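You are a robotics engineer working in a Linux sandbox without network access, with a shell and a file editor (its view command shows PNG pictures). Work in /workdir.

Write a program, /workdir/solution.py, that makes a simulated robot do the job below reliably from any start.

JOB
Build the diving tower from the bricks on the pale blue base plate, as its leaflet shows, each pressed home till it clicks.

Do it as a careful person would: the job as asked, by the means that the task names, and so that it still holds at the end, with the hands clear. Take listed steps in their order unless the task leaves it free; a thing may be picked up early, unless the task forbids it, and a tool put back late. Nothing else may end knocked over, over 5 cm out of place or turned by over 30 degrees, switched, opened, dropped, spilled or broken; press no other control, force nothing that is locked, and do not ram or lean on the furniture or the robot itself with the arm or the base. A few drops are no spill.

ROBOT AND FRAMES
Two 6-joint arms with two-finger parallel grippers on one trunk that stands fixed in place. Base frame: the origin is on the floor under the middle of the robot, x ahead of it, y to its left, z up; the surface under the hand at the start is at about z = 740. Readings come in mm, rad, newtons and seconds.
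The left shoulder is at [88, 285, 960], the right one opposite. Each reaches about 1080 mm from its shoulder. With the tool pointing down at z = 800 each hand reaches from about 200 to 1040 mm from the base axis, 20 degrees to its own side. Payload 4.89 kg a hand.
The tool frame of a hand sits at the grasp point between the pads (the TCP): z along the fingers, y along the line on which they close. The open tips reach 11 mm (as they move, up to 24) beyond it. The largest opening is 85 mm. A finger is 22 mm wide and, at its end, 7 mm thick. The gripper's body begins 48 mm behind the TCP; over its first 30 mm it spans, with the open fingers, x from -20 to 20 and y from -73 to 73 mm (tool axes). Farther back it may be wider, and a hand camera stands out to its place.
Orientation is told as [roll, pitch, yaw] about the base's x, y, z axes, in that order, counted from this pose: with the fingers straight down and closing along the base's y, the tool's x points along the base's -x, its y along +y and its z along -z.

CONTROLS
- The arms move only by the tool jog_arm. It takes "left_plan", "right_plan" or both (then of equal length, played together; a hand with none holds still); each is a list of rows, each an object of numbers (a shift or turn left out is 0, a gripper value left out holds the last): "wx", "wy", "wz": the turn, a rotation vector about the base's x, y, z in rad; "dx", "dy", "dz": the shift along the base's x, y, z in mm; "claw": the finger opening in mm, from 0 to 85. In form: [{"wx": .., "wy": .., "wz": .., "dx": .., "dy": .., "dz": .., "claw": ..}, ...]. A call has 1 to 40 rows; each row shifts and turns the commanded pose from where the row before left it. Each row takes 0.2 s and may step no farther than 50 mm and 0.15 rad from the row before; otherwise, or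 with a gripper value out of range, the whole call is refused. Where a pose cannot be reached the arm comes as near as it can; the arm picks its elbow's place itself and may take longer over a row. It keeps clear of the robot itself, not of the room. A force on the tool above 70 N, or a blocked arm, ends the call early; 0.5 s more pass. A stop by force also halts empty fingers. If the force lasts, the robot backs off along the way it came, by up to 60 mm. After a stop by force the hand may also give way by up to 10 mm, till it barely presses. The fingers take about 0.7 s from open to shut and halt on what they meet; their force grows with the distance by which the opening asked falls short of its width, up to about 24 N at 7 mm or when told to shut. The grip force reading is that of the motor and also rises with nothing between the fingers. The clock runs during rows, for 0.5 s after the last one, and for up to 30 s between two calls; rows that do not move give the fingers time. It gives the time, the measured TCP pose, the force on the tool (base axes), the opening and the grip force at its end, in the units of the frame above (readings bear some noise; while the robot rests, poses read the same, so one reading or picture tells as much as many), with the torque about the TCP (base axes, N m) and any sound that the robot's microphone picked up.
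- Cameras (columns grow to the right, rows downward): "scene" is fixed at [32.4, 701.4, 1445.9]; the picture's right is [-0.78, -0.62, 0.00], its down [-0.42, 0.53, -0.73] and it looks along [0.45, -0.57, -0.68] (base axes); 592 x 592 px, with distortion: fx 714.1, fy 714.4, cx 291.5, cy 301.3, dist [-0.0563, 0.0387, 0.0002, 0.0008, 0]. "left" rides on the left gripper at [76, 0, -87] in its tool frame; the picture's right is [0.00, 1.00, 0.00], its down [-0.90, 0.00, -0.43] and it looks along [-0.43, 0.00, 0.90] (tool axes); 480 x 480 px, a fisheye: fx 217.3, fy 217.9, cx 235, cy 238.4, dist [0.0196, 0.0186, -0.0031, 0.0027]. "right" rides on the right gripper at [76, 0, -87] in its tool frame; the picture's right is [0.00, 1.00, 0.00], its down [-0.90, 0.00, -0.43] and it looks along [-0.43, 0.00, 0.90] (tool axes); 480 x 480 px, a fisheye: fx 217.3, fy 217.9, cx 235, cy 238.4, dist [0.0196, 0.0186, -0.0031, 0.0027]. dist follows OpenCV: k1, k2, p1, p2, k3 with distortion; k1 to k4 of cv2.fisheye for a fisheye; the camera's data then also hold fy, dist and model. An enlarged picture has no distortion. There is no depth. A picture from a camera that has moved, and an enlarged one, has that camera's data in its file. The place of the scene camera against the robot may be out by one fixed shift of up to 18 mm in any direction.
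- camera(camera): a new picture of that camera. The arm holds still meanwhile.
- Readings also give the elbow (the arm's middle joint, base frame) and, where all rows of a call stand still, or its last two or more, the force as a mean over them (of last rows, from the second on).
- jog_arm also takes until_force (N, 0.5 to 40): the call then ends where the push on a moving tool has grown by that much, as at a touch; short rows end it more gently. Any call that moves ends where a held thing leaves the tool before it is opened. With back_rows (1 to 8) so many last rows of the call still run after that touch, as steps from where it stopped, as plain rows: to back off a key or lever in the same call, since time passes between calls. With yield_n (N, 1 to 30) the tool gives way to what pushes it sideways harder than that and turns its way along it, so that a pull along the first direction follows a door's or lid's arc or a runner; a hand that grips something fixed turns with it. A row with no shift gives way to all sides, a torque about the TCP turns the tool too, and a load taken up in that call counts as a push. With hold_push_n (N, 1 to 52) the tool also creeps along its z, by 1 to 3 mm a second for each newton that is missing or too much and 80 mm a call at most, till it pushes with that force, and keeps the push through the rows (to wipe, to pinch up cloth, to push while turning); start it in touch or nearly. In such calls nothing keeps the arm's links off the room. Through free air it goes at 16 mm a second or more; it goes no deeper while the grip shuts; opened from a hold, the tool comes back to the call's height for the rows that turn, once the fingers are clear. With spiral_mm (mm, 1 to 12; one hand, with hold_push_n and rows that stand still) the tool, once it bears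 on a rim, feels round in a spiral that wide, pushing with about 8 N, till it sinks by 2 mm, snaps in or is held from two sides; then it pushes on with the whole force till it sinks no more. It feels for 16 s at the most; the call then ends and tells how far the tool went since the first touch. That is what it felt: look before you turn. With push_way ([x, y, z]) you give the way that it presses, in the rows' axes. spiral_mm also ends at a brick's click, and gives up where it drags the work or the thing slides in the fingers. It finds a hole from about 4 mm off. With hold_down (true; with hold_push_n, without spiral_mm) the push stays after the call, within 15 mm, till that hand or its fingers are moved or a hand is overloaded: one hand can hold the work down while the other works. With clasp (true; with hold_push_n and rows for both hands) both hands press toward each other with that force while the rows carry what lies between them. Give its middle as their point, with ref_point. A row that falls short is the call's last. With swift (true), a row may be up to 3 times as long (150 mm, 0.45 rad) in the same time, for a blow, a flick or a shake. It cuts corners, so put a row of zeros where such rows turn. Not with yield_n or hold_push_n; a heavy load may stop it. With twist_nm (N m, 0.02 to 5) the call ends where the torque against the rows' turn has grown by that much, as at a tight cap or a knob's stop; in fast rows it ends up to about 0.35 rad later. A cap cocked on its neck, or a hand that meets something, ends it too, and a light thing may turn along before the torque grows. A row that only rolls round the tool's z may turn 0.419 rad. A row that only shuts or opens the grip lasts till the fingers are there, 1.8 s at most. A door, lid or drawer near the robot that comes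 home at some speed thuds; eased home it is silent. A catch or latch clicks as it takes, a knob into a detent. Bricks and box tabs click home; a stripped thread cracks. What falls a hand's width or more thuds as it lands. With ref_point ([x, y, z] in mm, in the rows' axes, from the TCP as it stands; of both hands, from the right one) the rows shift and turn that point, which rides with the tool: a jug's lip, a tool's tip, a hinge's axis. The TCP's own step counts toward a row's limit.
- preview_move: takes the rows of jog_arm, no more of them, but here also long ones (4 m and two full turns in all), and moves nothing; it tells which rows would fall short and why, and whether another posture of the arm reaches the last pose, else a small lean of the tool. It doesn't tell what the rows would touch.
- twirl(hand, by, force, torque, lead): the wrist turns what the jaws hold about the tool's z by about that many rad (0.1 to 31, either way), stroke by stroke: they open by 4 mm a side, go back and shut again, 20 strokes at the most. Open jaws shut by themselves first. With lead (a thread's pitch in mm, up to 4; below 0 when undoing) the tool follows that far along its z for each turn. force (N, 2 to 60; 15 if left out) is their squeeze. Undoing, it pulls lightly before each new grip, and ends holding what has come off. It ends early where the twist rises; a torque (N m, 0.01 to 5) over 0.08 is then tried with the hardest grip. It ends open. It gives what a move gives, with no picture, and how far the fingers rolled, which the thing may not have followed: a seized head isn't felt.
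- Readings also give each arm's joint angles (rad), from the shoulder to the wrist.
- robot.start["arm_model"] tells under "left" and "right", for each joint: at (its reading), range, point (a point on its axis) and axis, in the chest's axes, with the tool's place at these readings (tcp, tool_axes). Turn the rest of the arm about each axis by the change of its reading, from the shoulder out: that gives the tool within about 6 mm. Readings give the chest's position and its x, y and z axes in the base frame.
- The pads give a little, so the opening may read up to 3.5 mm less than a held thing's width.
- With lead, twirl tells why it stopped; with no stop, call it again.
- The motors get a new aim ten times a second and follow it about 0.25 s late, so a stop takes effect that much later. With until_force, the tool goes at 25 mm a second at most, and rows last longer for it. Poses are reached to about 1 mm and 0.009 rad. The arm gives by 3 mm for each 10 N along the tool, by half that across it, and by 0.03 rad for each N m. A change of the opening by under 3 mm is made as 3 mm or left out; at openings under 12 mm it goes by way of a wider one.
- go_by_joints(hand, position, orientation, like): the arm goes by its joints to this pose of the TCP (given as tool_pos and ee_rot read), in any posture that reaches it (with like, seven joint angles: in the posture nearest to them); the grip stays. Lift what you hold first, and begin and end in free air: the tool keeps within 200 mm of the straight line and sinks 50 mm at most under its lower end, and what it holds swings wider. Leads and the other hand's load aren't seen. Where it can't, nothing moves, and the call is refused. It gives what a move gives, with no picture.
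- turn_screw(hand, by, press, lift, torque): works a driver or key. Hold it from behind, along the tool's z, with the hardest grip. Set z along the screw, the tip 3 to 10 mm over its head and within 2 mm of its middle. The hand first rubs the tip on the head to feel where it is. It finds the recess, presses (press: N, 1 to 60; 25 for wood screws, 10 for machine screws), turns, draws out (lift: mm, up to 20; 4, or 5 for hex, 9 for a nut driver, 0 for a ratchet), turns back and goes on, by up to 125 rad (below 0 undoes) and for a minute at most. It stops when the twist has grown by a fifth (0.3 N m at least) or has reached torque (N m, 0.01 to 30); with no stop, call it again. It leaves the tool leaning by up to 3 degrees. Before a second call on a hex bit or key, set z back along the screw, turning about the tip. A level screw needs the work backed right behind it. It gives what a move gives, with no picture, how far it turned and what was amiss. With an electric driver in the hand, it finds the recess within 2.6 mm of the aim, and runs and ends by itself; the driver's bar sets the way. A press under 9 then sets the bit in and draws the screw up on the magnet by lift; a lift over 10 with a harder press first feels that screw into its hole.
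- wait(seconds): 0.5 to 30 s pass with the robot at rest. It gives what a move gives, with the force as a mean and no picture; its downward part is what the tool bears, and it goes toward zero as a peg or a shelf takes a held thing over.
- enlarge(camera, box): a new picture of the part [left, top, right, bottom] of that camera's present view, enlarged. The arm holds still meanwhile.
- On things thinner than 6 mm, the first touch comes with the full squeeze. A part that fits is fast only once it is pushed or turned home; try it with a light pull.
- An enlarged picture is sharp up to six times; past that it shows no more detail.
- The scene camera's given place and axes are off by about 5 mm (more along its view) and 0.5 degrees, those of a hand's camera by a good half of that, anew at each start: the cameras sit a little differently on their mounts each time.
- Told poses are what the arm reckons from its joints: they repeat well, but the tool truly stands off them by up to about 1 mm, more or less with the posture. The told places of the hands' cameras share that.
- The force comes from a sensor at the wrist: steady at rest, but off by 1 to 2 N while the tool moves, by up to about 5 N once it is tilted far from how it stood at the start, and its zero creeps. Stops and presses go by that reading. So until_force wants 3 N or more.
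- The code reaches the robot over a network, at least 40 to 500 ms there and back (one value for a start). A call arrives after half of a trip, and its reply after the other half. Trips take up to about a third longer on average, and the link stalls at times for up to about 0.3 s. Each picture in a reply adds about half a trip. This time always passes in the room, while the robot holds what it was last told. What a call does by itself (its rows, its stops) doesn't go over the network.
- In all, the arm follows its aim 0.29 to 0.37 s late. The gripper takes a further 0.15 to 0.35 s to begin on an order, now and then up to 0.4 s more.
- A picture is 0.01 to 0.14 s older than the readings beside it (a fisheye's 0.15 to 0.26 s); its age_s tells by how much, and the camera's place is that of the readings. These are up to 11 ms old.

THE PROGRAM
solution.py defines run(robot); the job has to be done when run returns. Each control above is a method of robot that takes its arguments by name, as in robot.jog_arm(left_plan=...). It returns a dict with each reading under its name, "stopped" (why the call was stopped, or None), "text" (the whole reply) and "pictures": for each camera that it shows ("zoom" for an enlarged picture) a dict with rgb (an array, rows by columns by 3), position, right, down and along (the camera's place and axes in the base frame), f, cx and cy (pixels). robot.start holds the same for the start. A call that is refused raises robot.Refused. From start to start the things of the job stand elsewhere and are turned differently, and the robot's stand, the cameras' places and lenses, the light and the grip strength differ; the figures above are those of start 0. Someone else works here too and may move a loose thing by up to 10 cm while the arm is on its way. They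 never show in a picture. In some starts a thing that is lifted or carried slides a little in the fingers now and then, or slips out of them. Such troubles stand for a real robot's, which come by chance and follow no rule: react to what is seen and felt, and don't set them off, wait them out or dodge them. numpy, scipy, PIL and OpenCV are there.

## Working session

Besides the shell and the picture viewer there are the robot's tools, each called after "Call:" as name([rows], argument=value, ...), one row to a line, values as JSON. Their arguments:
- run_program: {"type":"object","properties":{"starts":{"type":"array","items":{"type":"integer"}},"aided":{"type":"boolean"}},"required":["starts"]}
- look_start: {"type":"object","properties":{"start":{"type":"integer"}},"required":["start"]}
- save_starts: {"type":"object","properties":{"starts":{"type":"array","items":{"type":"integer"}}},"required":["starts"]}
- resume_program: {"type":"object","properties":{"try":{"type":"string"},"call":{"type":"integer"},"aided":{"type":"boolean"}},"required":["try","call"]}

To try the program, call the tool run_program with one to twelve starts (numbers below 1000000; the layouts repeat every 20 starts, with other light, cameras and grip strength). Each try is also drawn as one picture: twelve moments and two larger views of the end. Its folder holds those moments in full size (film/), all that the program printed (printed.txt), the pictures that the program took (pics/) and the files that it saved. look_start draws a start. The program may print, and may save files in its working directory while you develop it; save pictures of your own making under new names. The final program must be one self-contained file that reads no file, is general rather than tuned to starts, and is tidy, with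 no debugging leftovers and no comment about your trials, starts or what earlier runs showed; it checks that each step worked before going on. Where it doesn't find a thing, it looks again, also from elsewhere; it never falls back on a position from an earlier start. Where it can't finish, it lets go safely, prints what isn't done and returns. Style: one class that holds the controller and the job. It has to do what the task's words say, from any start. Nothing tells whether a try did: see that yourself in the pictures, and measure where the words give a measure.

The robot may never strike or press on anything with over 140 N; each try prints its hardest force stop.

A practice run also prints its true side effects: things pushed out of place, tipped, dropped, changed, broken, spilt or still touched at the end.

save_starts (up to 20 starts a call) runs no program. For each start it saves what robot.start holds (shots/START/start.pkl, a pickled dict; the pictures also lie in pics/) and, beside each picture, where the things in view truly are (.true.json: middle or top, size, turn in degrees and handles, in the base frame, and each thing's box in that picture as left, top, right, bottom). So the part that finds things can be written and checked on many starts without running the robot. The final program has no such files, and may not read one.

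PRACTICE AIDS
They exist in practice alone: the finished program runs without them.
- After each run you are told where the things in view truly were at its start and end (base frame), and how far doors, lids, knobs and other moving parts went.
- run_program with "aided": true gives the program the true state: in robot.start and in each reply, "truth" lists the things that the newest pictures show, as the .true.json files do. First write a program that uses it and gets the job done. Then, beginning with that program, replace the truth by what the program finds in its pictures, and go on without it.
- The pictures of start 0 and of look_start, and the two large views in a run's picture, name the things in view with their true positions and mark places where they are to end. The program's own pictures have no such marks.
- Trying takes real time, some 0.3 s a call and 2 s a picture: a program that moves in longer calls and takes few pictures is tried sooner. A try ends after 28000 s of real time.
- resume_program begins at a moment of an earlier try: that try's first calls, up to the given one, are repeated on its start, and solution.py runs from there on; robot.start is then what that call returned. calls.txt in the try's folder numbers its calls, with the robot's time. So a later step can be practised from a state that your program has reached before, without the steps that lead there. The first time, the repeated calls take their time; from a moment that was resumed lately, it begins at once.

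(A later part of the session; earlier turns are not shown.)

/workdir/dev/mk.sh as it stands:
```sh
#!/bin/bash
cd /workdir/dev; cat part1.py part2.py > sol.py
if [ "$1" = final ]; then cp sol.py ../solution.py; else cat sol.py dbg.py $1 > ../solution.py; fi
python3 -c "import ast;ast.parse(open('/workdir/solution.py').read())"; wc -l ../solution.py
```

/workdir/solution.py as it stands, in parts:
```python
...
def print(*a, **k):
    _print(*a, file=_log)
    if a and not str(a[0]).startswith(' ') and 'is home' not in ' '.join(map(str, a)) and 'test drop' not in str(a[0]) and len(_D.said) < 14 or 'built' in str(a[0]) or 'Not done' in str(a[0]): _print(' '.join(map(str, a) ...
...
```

Call:
run_program(starts=[70,71,75,76], aided=true)

```text
start 70: the program ran to its end; ended at 765 s after 511 calls; force stops 0; side effects: none; picture: runs/022_start70/film.png
truly, at the start (base frame, mm): light blue base plate middle [551.0, -30.0, 751.0], turned -89.0 degrees; white two-by-four brick middle [444.0, 114.0, 758.0], turned 110.0 degrees; red two-by-four brick middle [380.0, 271.0, 755.0], turned -138.0 degrees; white two-by-four brick middle [757.0, 263.0, 752.0], turned -112.0 degrees; yellow two-by-six building plate middle [376.0, 150.0, 749.0], turned 98.0 degrees; red two-by-two sloped brick middle [611.0, 283.0, 755.0], turned 68.0 degrees; red two-by-four brick middle [575.0, -191.0, 758.0], turned -89.0 degrees; yellow two-by-six building plate middle [431.0, -132.0, 751.0], turned 60.0 degrees; orange two-by-three building plate middle [710.0, 125.0, 749.0], turned -128.0 degrees; green two-by-two brick middle [378.0, 48.0, 756.0], turned -120.0 degrees; green two-by-two sloped brick middle [471.0, -294.0, 758.0], turned 160.0 degrees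; brick work board middle [540.0, -30.0, 743.0], turned -90.0 degrees; diving tower leaflet middle [882.0, -39.0, 873.0], turned -92.0 degrees; tower staircase middle [675.0, -550.0, 775.0], turned -90.0 degrees
truly, at the end (base frame, mm): light blue base plate middle [548.0, -32.0, 751.0], turned -88.0 degrees; white two-by-four brick middle [579.0, 17.0, 764.0], turned -88.0 degrees; red two-by-four brick middle [515.0, 15.0, 764.0], turned -88.0 degrees; white two-by-four brick middle [579.0, 17.0, 803.0], turned -88.0 degrees; yellow two-by-six building plate middle [516.0, -1.0, 777.0], turned -88.0 degrees; red two-by-two sloped brick middle [578.0, 33.0, 828.0], turned 92.0 degrees; red two-by-four brick middle [579.0, 17.0, 783.0], turned -88.0 degrees; yellow two-by-six building plate middle [579.0, 1.0, 815.0], turned -88.0 degrees; orange two-by-three building plate middle [518.0, -89.0, 758.0], turned 92.0 degrees; green two-by-two brick middle [582.0, -95.0, 764.0], turned -178.0 degrees; green two-by-two sloped brick middle [582.0, -95.0, 783.0], turned 91.0 degrees
The diving tower is built.

start 71: the program ran to its end; ended at 1996 s after 1060 calls; force stops 0; side effects: none; picture: runs/022_start71/film.png
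truly, at the start (base frame, mm): light blue base plate middle [413.0, -56.0, 751.0], turned 106.0 degrees; white two-by-four brick middle [317.0, 11.0, 758.0], turned -89.0 degrees; red two-by-four brick middle [384.0, 292.0, 752.0], turned -2.0 degrees; white two-by-four brick middle [611.0, -11.0, 755.0], turned -68.0 degrees; yellow two-by-six building plate middle [589.0, 274.0, 745.0], turned 14.0 degrees; red two-by-two sloped brick middle [621.0, 192.0, 752.0], turned -128.0 degrees; red two-by-four brick middle [429.0, -242.0, 758.0], turned -111.0 degrees; yellow two-by-six building plate middle [462.0, -422.0, 749.0], turned -100.0 degrees; orange two-by-three building plate middle [596.0, -96.0, 750.0], turned 101.0 degrees; green two-by-two brick middle [276.0, -116.0, 755.0], turned -157.0 degrees; green two-by-two sloped brick middle [310.0, -308.0, 758.0], turned -28.0 degrees; diving tower leaflet middle [764.0, -37.0, 873.0], turned -92.0 degrees; brick work board middle [440.0, -80.0, 743.0], turned -90.0 degrees; tower staircase middle [575.0, -600.0, 775.0], turned -90.0 degrees
truly, at the end (base frame, mm): light blue base plate middle [405.0, -57.0, 751.0], turned 107.0 degrees; white two-by-four brick middle [422.0, -2.0, 803.0], turned 107.0 degrees; red two-by-four brick middle [361.0, -21.0, 764.0], turned 107.0 degrees; white two-by-four brick middle [422.0, -2.0, 764.0], turned -73.0 degrees; yellow two-by-six building plate middle [426.0, -18.0, 815.0], turned 107.0 degrees; red two-by-two sloped brick middle [417.0, 13.0, 828.0], turned 107.0 degrees; red two-by-four brick middle [422.0, -2.0, 783.0], turned -73.0 degrees; yellow two-by-six building plate middle [365.0, -36.0, 777.0], turned 107.0 degrees; orange two-by-three building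 plate middle [391.0, -120.0, 758.0], turned 107.0 degrees; green two-by-two brick middle [454.0, -109.0, 764.0], turned -73.0 degrees; green two-by-two sloped brick middle [454.0, -109.0, 783.0], turned 107.0 degrees
Trying anew: the hand met something on its way to the seat.
Trying anew: the hand met something on its way to the seat.
Trying anew: the yellow 2x6 plate wasn't caught by the fingers.
Trying anew: the yellow 2x6 plate wasn't caught by the fingers.
Trying anew: the yellow 2x6 plate wasn't caught by the fingers.
Trying anew: the yellow 2x6 plate has something beside it that the fingers met.
The diving tower is built.

start 75: the program ran to its end; ended at 1016 s after 637 calls; force stops 0; side effects: none; picture: runs/022_start75/film.png
truly, at the start (base frame, mm): light blue base plate middle [493.0, -78.0, 751.0], turned -90.0 degrees; white two-by-four brick middle [476.0, -221.0, 758.0], turned -72.0 degrees; red two-by-four brick middle [540.0, 162.0, 758.0], turned -145.0 degrees; white two-by-four brick middle [712.0, 148.0, 752.0], turned 120.0 degrees; yellow two-by-six building plate middle [369.0, 48.0, 751.0], turned -152.0 degrees; red two-by-two sloped brick middle [594.0, -72.0, 758.0], turned -11.0 degrees; red two-by-four brick middle [356.0, -70.0, 758.0], turned -168.0 degrees; yellow two-by-six building plate middle [387.0, -202.0, 751.0], turned 107.0 degrees; orange two-by-three building plate middle [628.0, -301.0, 751.0], turned -11.0 degrees; green two-by-two brick middle [660.0, 276.0, 752.0], turned -93.0 degrees; green two-by-two sloped brick middle [321.0, -237.0, 756.0], turned -91.0 degrees; diving tower leaflet middle [817.0, -186.0, 873.0], turned -86.0 degrees; brick work board middle [483.0, -78.0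, 743.0], turned -91.0 degrees; tower staircase middle [625.0, -600.0, 775.0], turned -90.0 degrees
truly, at the end (base frame, mm): light blue base plate middle [491.0, -80.0, 751.0], turned -91.0 degrees; white two-by-four brick middle [458.0, -128.0, 764.0], turned -91.0 degrees; red two-by-four brick middle [458.0, -128.0, 783.0], turned -91.0 degrees; white two-by-four brick middle [458.0, -128.0, 803.0], turned 89.0 degrees; yellow two-by-six building plate middle [458.0, -112.0, 815.0], turned -91.0 degrees; red two-by-two sloped brick middle [458.0, -144.0, 828.0], turned -91.0 degrees; red two-by-four brick middle [522.0, -129.0, 764.0], turned -91.0 degrees; yellow two-by-six building plate middle [522.0, -113.0, 777.0], turned -91.0 degrees; orange two-by-three building plate middle [524.0, -25.0, 758.0], turned 89.0 degrees; green two-by-two brick middle [460.0, -16.0, 764.0], turned 179.0 degrees; green two-by-two sloped brick middle [460.0, -16.0, 783.0], turned -92.0 degrees
Trying anew: the red 2x4 brick slipped out of the fingers.
Trying anew: the red 2x4 brick slipped out of the fingers.
The diving tower is built.

start 76: the program ran to its end; ended at 786 s after 546 calls; force stops 0; side effects: none; picture: runs/022_start76/film.png
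truly, at the start (base frame, mm): light blue base plate middle [401.0, -30.0, 751.0], turned -89.0 degrees; white two-by-four brick middle [246.0, -94.0, 758.0], turned -20.0 degrees; red two-by-four brick middle [220.0, 4.0, 755.0], turned -102.0 degrees; white two-by-four brick middle [532.0, 82.0, 758.0], turned 31.0 degrees; yellow two-by-six building plate middle [442.0, 284.0, 750.0], turned -98.0 degrees; red two-by-two sloped brick middle [536.0, -43.0, 758.0], turned -27.0 degrees; red two-by-four brick middle [280.0, -238.0, 758.0], turned -11.0 degrees; yellow two-by-six building plate middle [344.0, -304.0, 751.0], turned -21.0 degrees; orange two-by-three building plate middle [456.0, -159.0, 751.0], turned -20.0 degrees; green two-by-two brick middle [289.0, 309.0, 752.0], turned -112.0 degrees; green two-by-two sloped brick middle [300.0, 7.0, 758.0], turned -13.0 degrees; diving tower leaflet middle [726.0, -124.0, 873.0], turned -90.0 degrees; brick work board middle [390.0, -30.0, 743.0], turned -90.0 degrees; tower staircase middle [525.0, -550.0, 775.0], turned -90.0 degrees; slide tower middle [525.0, -630.0, 781.0], turned -90.0 degrees; water chute middle [688.0, -617.0, 788.0], turned -90.0 degrees
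truly, at the end (base frame, mm): light blue base plate middle [399.0, -30.0, 751.0], turned -90.0 degrees; white two-by-four brick middle [367.0, -78.0, 802.0], turned -90.0 degrees; red two-by-four brick middle [431.0, -78.0, 764.0], turned -90.0 degrees; white two-by-four brick middle [367.0, -78.0, 764.0], turned 90.0 degrees; yellow two-by-six building plate middle [367.0, -62.0, 815.0], turned -90.0 degrees; red two-by-two sloped brick middle [367.0, -94.0, 828.0], turned -90.0 degrees; red two-by-four brick middle [367.0, -78.0, 783.0], turned -90.0 degrees; yellow two-by-six building plate middle [431.0, -62.0, 777.0], turned 90.0 degrees; orange two-by-three building plate middle [430.0, 26.0, 758.0], turned -90.0 degrees; green two-by-two brick middle [366.0, 34.0, 764.0], turned -90.0 degrees; green two-by-two sloped brick middle [366.0, 34.0, 783.0], turned -90.0 degrees
The diving tower is built.
```

```bash
cd /workdir/runs; grep -n "DROP" 022_start7*/log.txt | cut -c1-100; n=$(grep -n "DROP 3" 022_start71/log.txt | cut -d: -f1); sed -n "$n,+420p" 022_start71/log.txt | grep "Trying\|note\|plan\|home\|push\|put_aside\|DROP\|TRUTH" | cut -c1-175 | head -70
```

```text
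022_start70/log.txt:40: DROP 0 white 2x4 brick tilt 0.1 near True
022_start70/log.txt:313: DROP 6 yellow 2x6 plate tilt 0.2 near True
022_start70/log.txt:442: DROP 8 green 2x2 brick tilt 0.1 near False
022_start70/log.txt:524: DROP 9 green slope tilt 0.3 near False
022_start71/log.txt:43: DROP 0 white 2x4 brick tilt 0.2 near True
022_start71/log.txt:276: DROP 3 yellow 2x6 plate tilt 0.2 near True
022_start71/log.txt:624: DROP 4 red slope tilt 0.2 near False
022_start71/log.txt:907: DROP 8 green 2x2 brick tilt 0.4 near False
022_start75/log.txt:175: DROP 2 white 2x4 brick tilt 0.3 near True
022_start75/log.txt:240: DROP 3 yellow 2x6 plate tilt 0.4 near True
022_start75/log.txt:344: DROP 4 red slope tilt 0.4 near True
022_start75/log.txt:588: DROP 9 green slope tilt 0.1 near True
022_start76/log.txt:91: DROP 1 red 2x4 brick tilt 0.4 near True
022_start76/log.txt:185: DROP 3 yellow 2x6 plate tilt 0.0 near True
022_start76/log.txt:277: DROP 4 red slope tilt 0.5 near True
022_start76/log.txt:430: DROP 7 orange 2x3 plate tilt 0.5 near False
022_start76/log.txt:515: DROP 8 green 2x2 brick tilt 0.4 near True
 DROP 3 yellow 2x6 plate tilt 0.2 near True
Trying anew: the yellow 2x6 plate test drop.
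  TRUTH [('white four bri', [428.0, -2.0, 803.0], 106.0, 0), ('white four bri', [429.0, -1.0, 764.0], -74.0, 0), ('yellow six bui', [459.0, 13.0, 792.0], -24.0, 59), ('red fou
 note #164 (0.0s): yellow 2x6 plate [ 461.8 -418.7  742.7] h-100.4 t4.8 0.76
 note #176 (0.0s): yellow 2x6 plate [ 460.8 -420.1  741.1] h79.4 t3.6 0.68
 note #224 (0.0s): yellow 2x6 plate [ 463.  -419.8  743.5] h-100.6 t3.9 0.84
 note #226 (0.0s): yellow 2x6 plate [ 463.1 -419.8  743.7] h-100.5 t4.0 0.84
 plan #226 (0.5s): yellow 2x6 plate right grip [-16.    0.   25.1] h180.0 t0.0 open 45.5 cost 12.0
 plan #227 (0.4s): yellow 2x6 plate right grip [-16.    0.   25.1] h180.0 t0.0 open 45.5 cost 11.2
Trying anew: the hand met something on its way to the seat.
Trying anew: the hand met something on its way to the seat.
 put_aside #233 (0.9s): done
  TRUTH [('white four bri', [427.0, -1.0, 803.0], 107.0, 0), ('white four bri', [427.0, -1.0, 764.0], -73.0, 0), ('yellow six bui', [446.0, 43.0, 760.0], -49.0, 39), ('red fou
 note #238 (0.0s): yellow 2x6 plate [498.   65.4 748.6] h90.3 t3.5 0.84
 note #239 (0.0s): yellow 2x6 plate [442.1  42.7 754.6] h130.4 t38.7 0.80
 plan #239 (7.7s): yellow 2x6 plate right grip [24.   0.  25.1] h180.0 t0.0 open 40.5 cost 28.2
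 plan #241 (4.3s): yellow 2x6 plate right grip [24.   0.  25.1] h180.0 t0.0 open 45.5 cost 20.2
Trying anew: the yellow 2x6 plate wasn't caught by the fingers.
  TRUTH [('white four bri', [426.0, -2.0, 803.0], 107.0, 0), ('white four bri', [426.0, -2.0, 764.0], -73.0, 0), ('yellow six bui', [445.0, 42.0, 760.0], -48.0, 37), ('red fou
 note #247 (0.0s): yellow 2x6 plate [442.2  41.8 753.9] h-48.6 t37.3 0.76
 plan #247 (4.5s): yellow 2x6 plate right grip [-36.    0.   25.1] h0.0 t0.0 open 45.5 cost 29.0
 plan #249 (2.6s): yellow 2x6 plate right grip [-36.    0.   25.1] h0.0 t0.0 open 45.5 cost 23.0
Trying anew: the yellow 2x6 plate wasn't caught by the fingers.
  TRUTH [('white four bri', [426.0, -2.0, 803.0], 107.0, 0), ('white four bri', [426.0, -2.0, 764.0], -73.0, 0), ('yellow six bui', [445.0, 41.0, 760.0], -48.0, 38), ('red fou
 note #255 (0.0s): yellow 2x6 plate [442.1  40.2 755. ] h-48.4 t37.9 0.75
 plan #255 (5.6s): yellow 2x6 plate right grip [-24.    0.   25.1] h0.0 t0.0 open 45.5 cost 43.2
 plan #257 (5.8s): yellow 2x6 plate right grip [-36.    0.   25.1] h0.0 t0.0 open 45.5 cost 43.7
Trying anew: the yellow 2x6 plate wasn't caught by the fingers.
  TRUTH [('white four bri', [426.0, -2.0, 803.0], 107.0, 0), ('white four bri', [426.0, -2.0, 764.0], -73.0, 0), ('yellow six bui', [445.0, 41.0, 760.0], -48.0, 41), ('red fou
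 note #263 (0.0s): yellow 2x6 plate [441.3  40.  755.6] h-48.2 t41.4 0.74
 plan #263 (5.9s): yellow 2x6 plate right grip [-24.    0.   25.1] h0.0 t0.0 open 40.5 cost 52.6
 plan #265 (4.6s): yellow 2x6 plate right grip [-24.    0.   25.1] h0.0 t0.0 open 45.5 cost 46.4
Trying anew: the yellow 2x6 plate has something beside it that the fingers met.
  TRUTH [('white four bri', [426.0, -2.0, 803.0], 107.0, 0), ('white four bri', [426.0, -2.0, 764.0], -73.0, 0), ('yellow six bui', [445.0, 41.0, 760.0], -48.0, 41), ('red fou
 note #271 (0.0s): yellow 2x6 plate [441.5  39.8 755.7] h-48.2 t41.3 0.74
 plan #271 (4.4s): yellow 2x6 plate right grip [11.4  0.  27.5] h0.0 t21.8 open 36.5 cost 66.2
 plan #273 (3.9s): yellow 2x6 plate right grip [15.4  0.  26.8] h0.0 t11.5 open 36.5 cost 58.6
 put_aside #274 (0.9s): done
  TRUTH [('yellow six bui', [499.0, -178.0, 751.0], -1.0, 0), ('orange three b', [597.0, -96.0, 750.0], 101.0, 14)] lost at [ 498.6 -176.1  749.5]
 note #279 (0.0s): yellow 2x6 plate [ 498.3 -176.   745.7] h-1.6 t0.9 0.82
 plan #279 (2.3s): yellow 2x6 plate right grip [16.   0.  25.1] h0.0 t0.0 open 45.5 cost 11.2
 plan #280 (2.3s): yellow 2x6 plate right grip [16.   0.  25.1] h0.0 t0.0 open 45.5 cost 11.2
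The yellow 2x6 plate is home.
 plan #290 (0.4s): red slope left grip [ 0.   0.  27.8] h180.0 t0.0 open 36.5 cost 23.5
 plan #290 (0.3s): red slope left grip [ 0.   0.  27.8] h180.0 t0.0 open 36.5 cost 20.5
 plan #291 (0.3s): red slope left grip [ 0.   0.  27.8] h180.0 t0.0 open 36.5 cost 18.3
 DROP 4 red slope tilt 0.2 near False
Trying anew: the red slope test drop.
  TRUTH [('white four bri', [425.0, -4.0, 803.0], 108.0, 0), ('white four bri', [425.0, -4.0, 764.0], -73.0, 0), ('yellow six bui', [429.0, -19.0, 815.0], 107.0, 0), ('red two
 note #296 (0.0s): red slope [509.8  93.9 755.7] h-116.8 t30.2 0.77
 plan #296 (0.7s): red slope left grip [ 8.6 -0.  29.5] h180.0 t11.5 open 45.5 cost 19.6
 plan #298 (0.6s): red slope left grip [ 8.6 -0.  29.5] h180.0 t11.5 open 45.5 cost 18.2
 plan #310 (0.1s): red slope left grip [ 0.   0.  27.8] h180.0 t0.0 open 45.5 cost 3.7
 plan #311 (0.1s): red slope left grip [ 0.   0.  27.8] h180.0 t0.0 open 45.5 cost 3.7
```

```bash
cd /workdir/dev; cp part1.py part1_v5.py; cp part2.py part2_v5.py; ./mk.sh final; python3 - <<'E'
import ast,re
src=open('/workdir/solution.py').read(); t=ast.parse(src)
names=[n.name for n in ast.walk(t) if isinstance(n,ast.FunctionDef)]+[x.id for n in t.body if isinstance(n,ast.Assign) for x in ast.walk(n.targets[0]) if isinstance(x,ast.Name)]
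names+=[a.asname or a.name for n in t.body if isinstance(n,(ast.Import,ast.ImportFrom)) for a in n.names]
print('unused',[n for n in set(names) if len(re.findall(r'\b'+re.escape(n)+r'\b',src))<2])
for f in ast.walk(t):
    if isinstance(f,ast.FunctionDef):
        st={x.id for x in ast.walk(f) if isinstance(x,ast.Name) and isinstance(x.ctx,ast.Store)}|{a.arg for a in f.args.args}
        ld={x.id for x in ast.walk(f) if isinstance(x,ast.Name) and isinstance(x.ctx,ast.Load)}
        u=st-ld-{'_','self'}
        if u: print(f.name,u)
L=src.split('\n'); print(sum(len(l)>120 for l in L), sum(len(l)>130 for l in L), max(map(len,L)))
for i,l in enumerate(L):
    if len(l)>120: print(i+1,l)
E
```

```text
1641 ../solution.py
unused ['__init__', 'run']
38 7 151
222                ([(y + 2, z + 40), (y + 28, z + 45), (y + 33, z + 50), elbow, (elbow[0] - 5, elbow[1] + 9), (9, 85)], 13),
289             pose = frame((shift, 0, tips + 11 * abs(np.sin(lean)))) @ spin(quarter * np.pi / 2) @ frame(turn=(0, lean, 0))
309     pads = apply(hand, [(x, y, z) for y in (1 - width / 2, width / 2 - 1) for x in range(-9, 10, 2) for z in range(1, 20, 2)])
337                     options.append(Record(pose=pose, width=model.size[axis], cost=cost, turn=turn, rest=laid(model, rest)))
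369     return [backed(pose, 16)] + [lifted(backed(pose, way), height) for way in (0, 32, 65) for height in (0, 15, 30, 50, 75)]
373     """The option of the lowest finite cost that passes a check. Surcharge and check are asked only where they matter."""
481 def fit(view, model, pose, reaches=(2, 1.5, 1.2, 1, 0.7, 0.5, 0.4, 0.3), slack=(20, 20, 20, 0.3, 0.3, 0.5), blockers=()):
498         by_shift = np.column_stack([((view.pixels(edges[:, :3] + 0.1 * e) - pixels) * normal).sum(1) * 10 for e in np.eye(3)])
503             weighted = jacobian.T * quality / (1 + ((way - jacobian @ change) / (width * spread)) ** 2) ** 2 / (3 * spread) ** 2
574     rays = np.array([[*(np.array(c) - middle) / view.f, 1] for c in product((0, columns), (0, rows))]) @ view.camera[:3, :3].T
579     top = cv2.remap(view.rgb, view.pixels(plane).astype(np.float32), None, cv2.INTER_LINEAR, borderMode=cv2.BORDER_REPLICATE)
587     response = cv2.filter2D((xx - yy) / total, -1, ring * np.cos(angle)) + cv2.filter2D(2 * xy / total, -1, ring * np.sin(angle))
593     echo = (strength[None] > strength[:, None]) & (span < 10) | (strength[None] > strength[:, None] + 0.12) & (span < 13.5)
679     pivot = model.studs.mean(0) if tilt_of(pose) < UPRIGHT else model.centre + up * ((model.skin - model.centre) @ up).max()
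694                 best, merit = Record(colour=colour, shape=shape, pose=found.pose, score=found.score), found.score * (1 + share)
717     maps = edge_maps(view, 2 * scale) * cv2.dilate(np.float32(np.isin(names, (colour, "white"))), np.ones((int(3 * scale) + 1,) * 2))
762         if score > best.score and over_spot and supported and not sunk and colour_of(view, model, found.pose, blockers) == colour:
822         return frame(self.readings[f"{hand}_tool_pos"], Rotation.from_euler("xyz", self.readings[f"{hand}_ee_rot"]).as_rotvec())
894         """Whether an arm gets to a pose without meeting the robot itself. It is asked only while the other is parked."""
915         return [pose @ spin(self.wrist(self.hand, pose)[1] + twist) for pose, twist in zip(poses, np.linspace(*ends[:, 6], count))]
922             things.append((leaflet_model(), frame((max(self.plate[0, 3] + 170, pose[0, 3] + 28), self.plate[1, 3], TABLE))))
934         obstacles = self.obstacles(max(self.pose(), goal, key=lambda pose: pose[0, 3])) + [(table_model(), frame((500, 0, TABLE)))]
936         needs = np.array([next((h for h in range(0, 240, 12) if self.gap(lifted(pose, h), width, obstacles) > 14), 240) for pose in route])
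1011         studs = [apply(piece.pose, piece_model(piece.shape).studs)[:, :2] for piece in self.loose if piece.score >= SURE]
1124         for dx, turn, lanes in ((20, 0, (130, 400, -130, -400)), (70, 0.4, (-520, -260, 0, 260, 520)), (-40, -0.4, (400, 130, -130, -400))):
1142             guesses = [nudged(view, model, lifted(guess, height)) for guess in rocked(pose, model, 0.3) for height in (0, -6, 6)]
1163             for scan, (dx, dy) in product((self.scan, self.scan_closely), ((0, 0), (-70, -80), (-70, 80), (70, -80), (70, 80))):
1204         failures = sum(norm(tried[:3, 3] - pose[:3, 3]) < 10 and abs(tried[:3, 1] @ pose[:3, 1]) > 0.9 for tried in self.setbacks)
1215         return cheapest(options, lambda option: crowding(min(clearance(gripper, lifted(option.pose, height), obstacles) for height in (0, 20))), check)
1260                 option.cost = grip.cost + self.strain(hand, option.pose) + 3 * (hand != self.hand) + self.misgivings(option.pose)
1262                     option.cost += to_seat(option, ()) + 0.6 * abs(wrap(heading(option.pose) - heading(self.pose(hand))))
1351         """Lowers the fingers beside a piece and lifts it. Where there is no room beside a flat one, they take its studs."""
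1380             return min(self.gap(pose, self.width(), obstacles) for pose in way + [lifted(way[-1], h) for h in range(10, 90, 10)])
1430         return cheapest(options, lambda option: 0.5 * crowding(self.gap(option.pose, self.width() + 14, obstacles) / 3 - 3),
1451         """From a touch, pushes straight down, harder and harder till it clicks or the grip slides, and takes the load off."""
1457             row = {"dx": x / STIFFNESS / 6, "dy": y / STIFFNESS / 6, "dz": -float(np.clip((force - z) / STIFFNESS + 1, 1, 9)) / 3}
1516         top = np.r_[model.studs[0, 0] if STEPS[index][1] == "slope" else bearing_point(index)[0], 0, model.studs[0, 2] + tip_reach(0)]
1564             print(f"The {piece.colour} {piece.shape}", "is home." if self.clicked else "sits flush, but no click was heard.")
```

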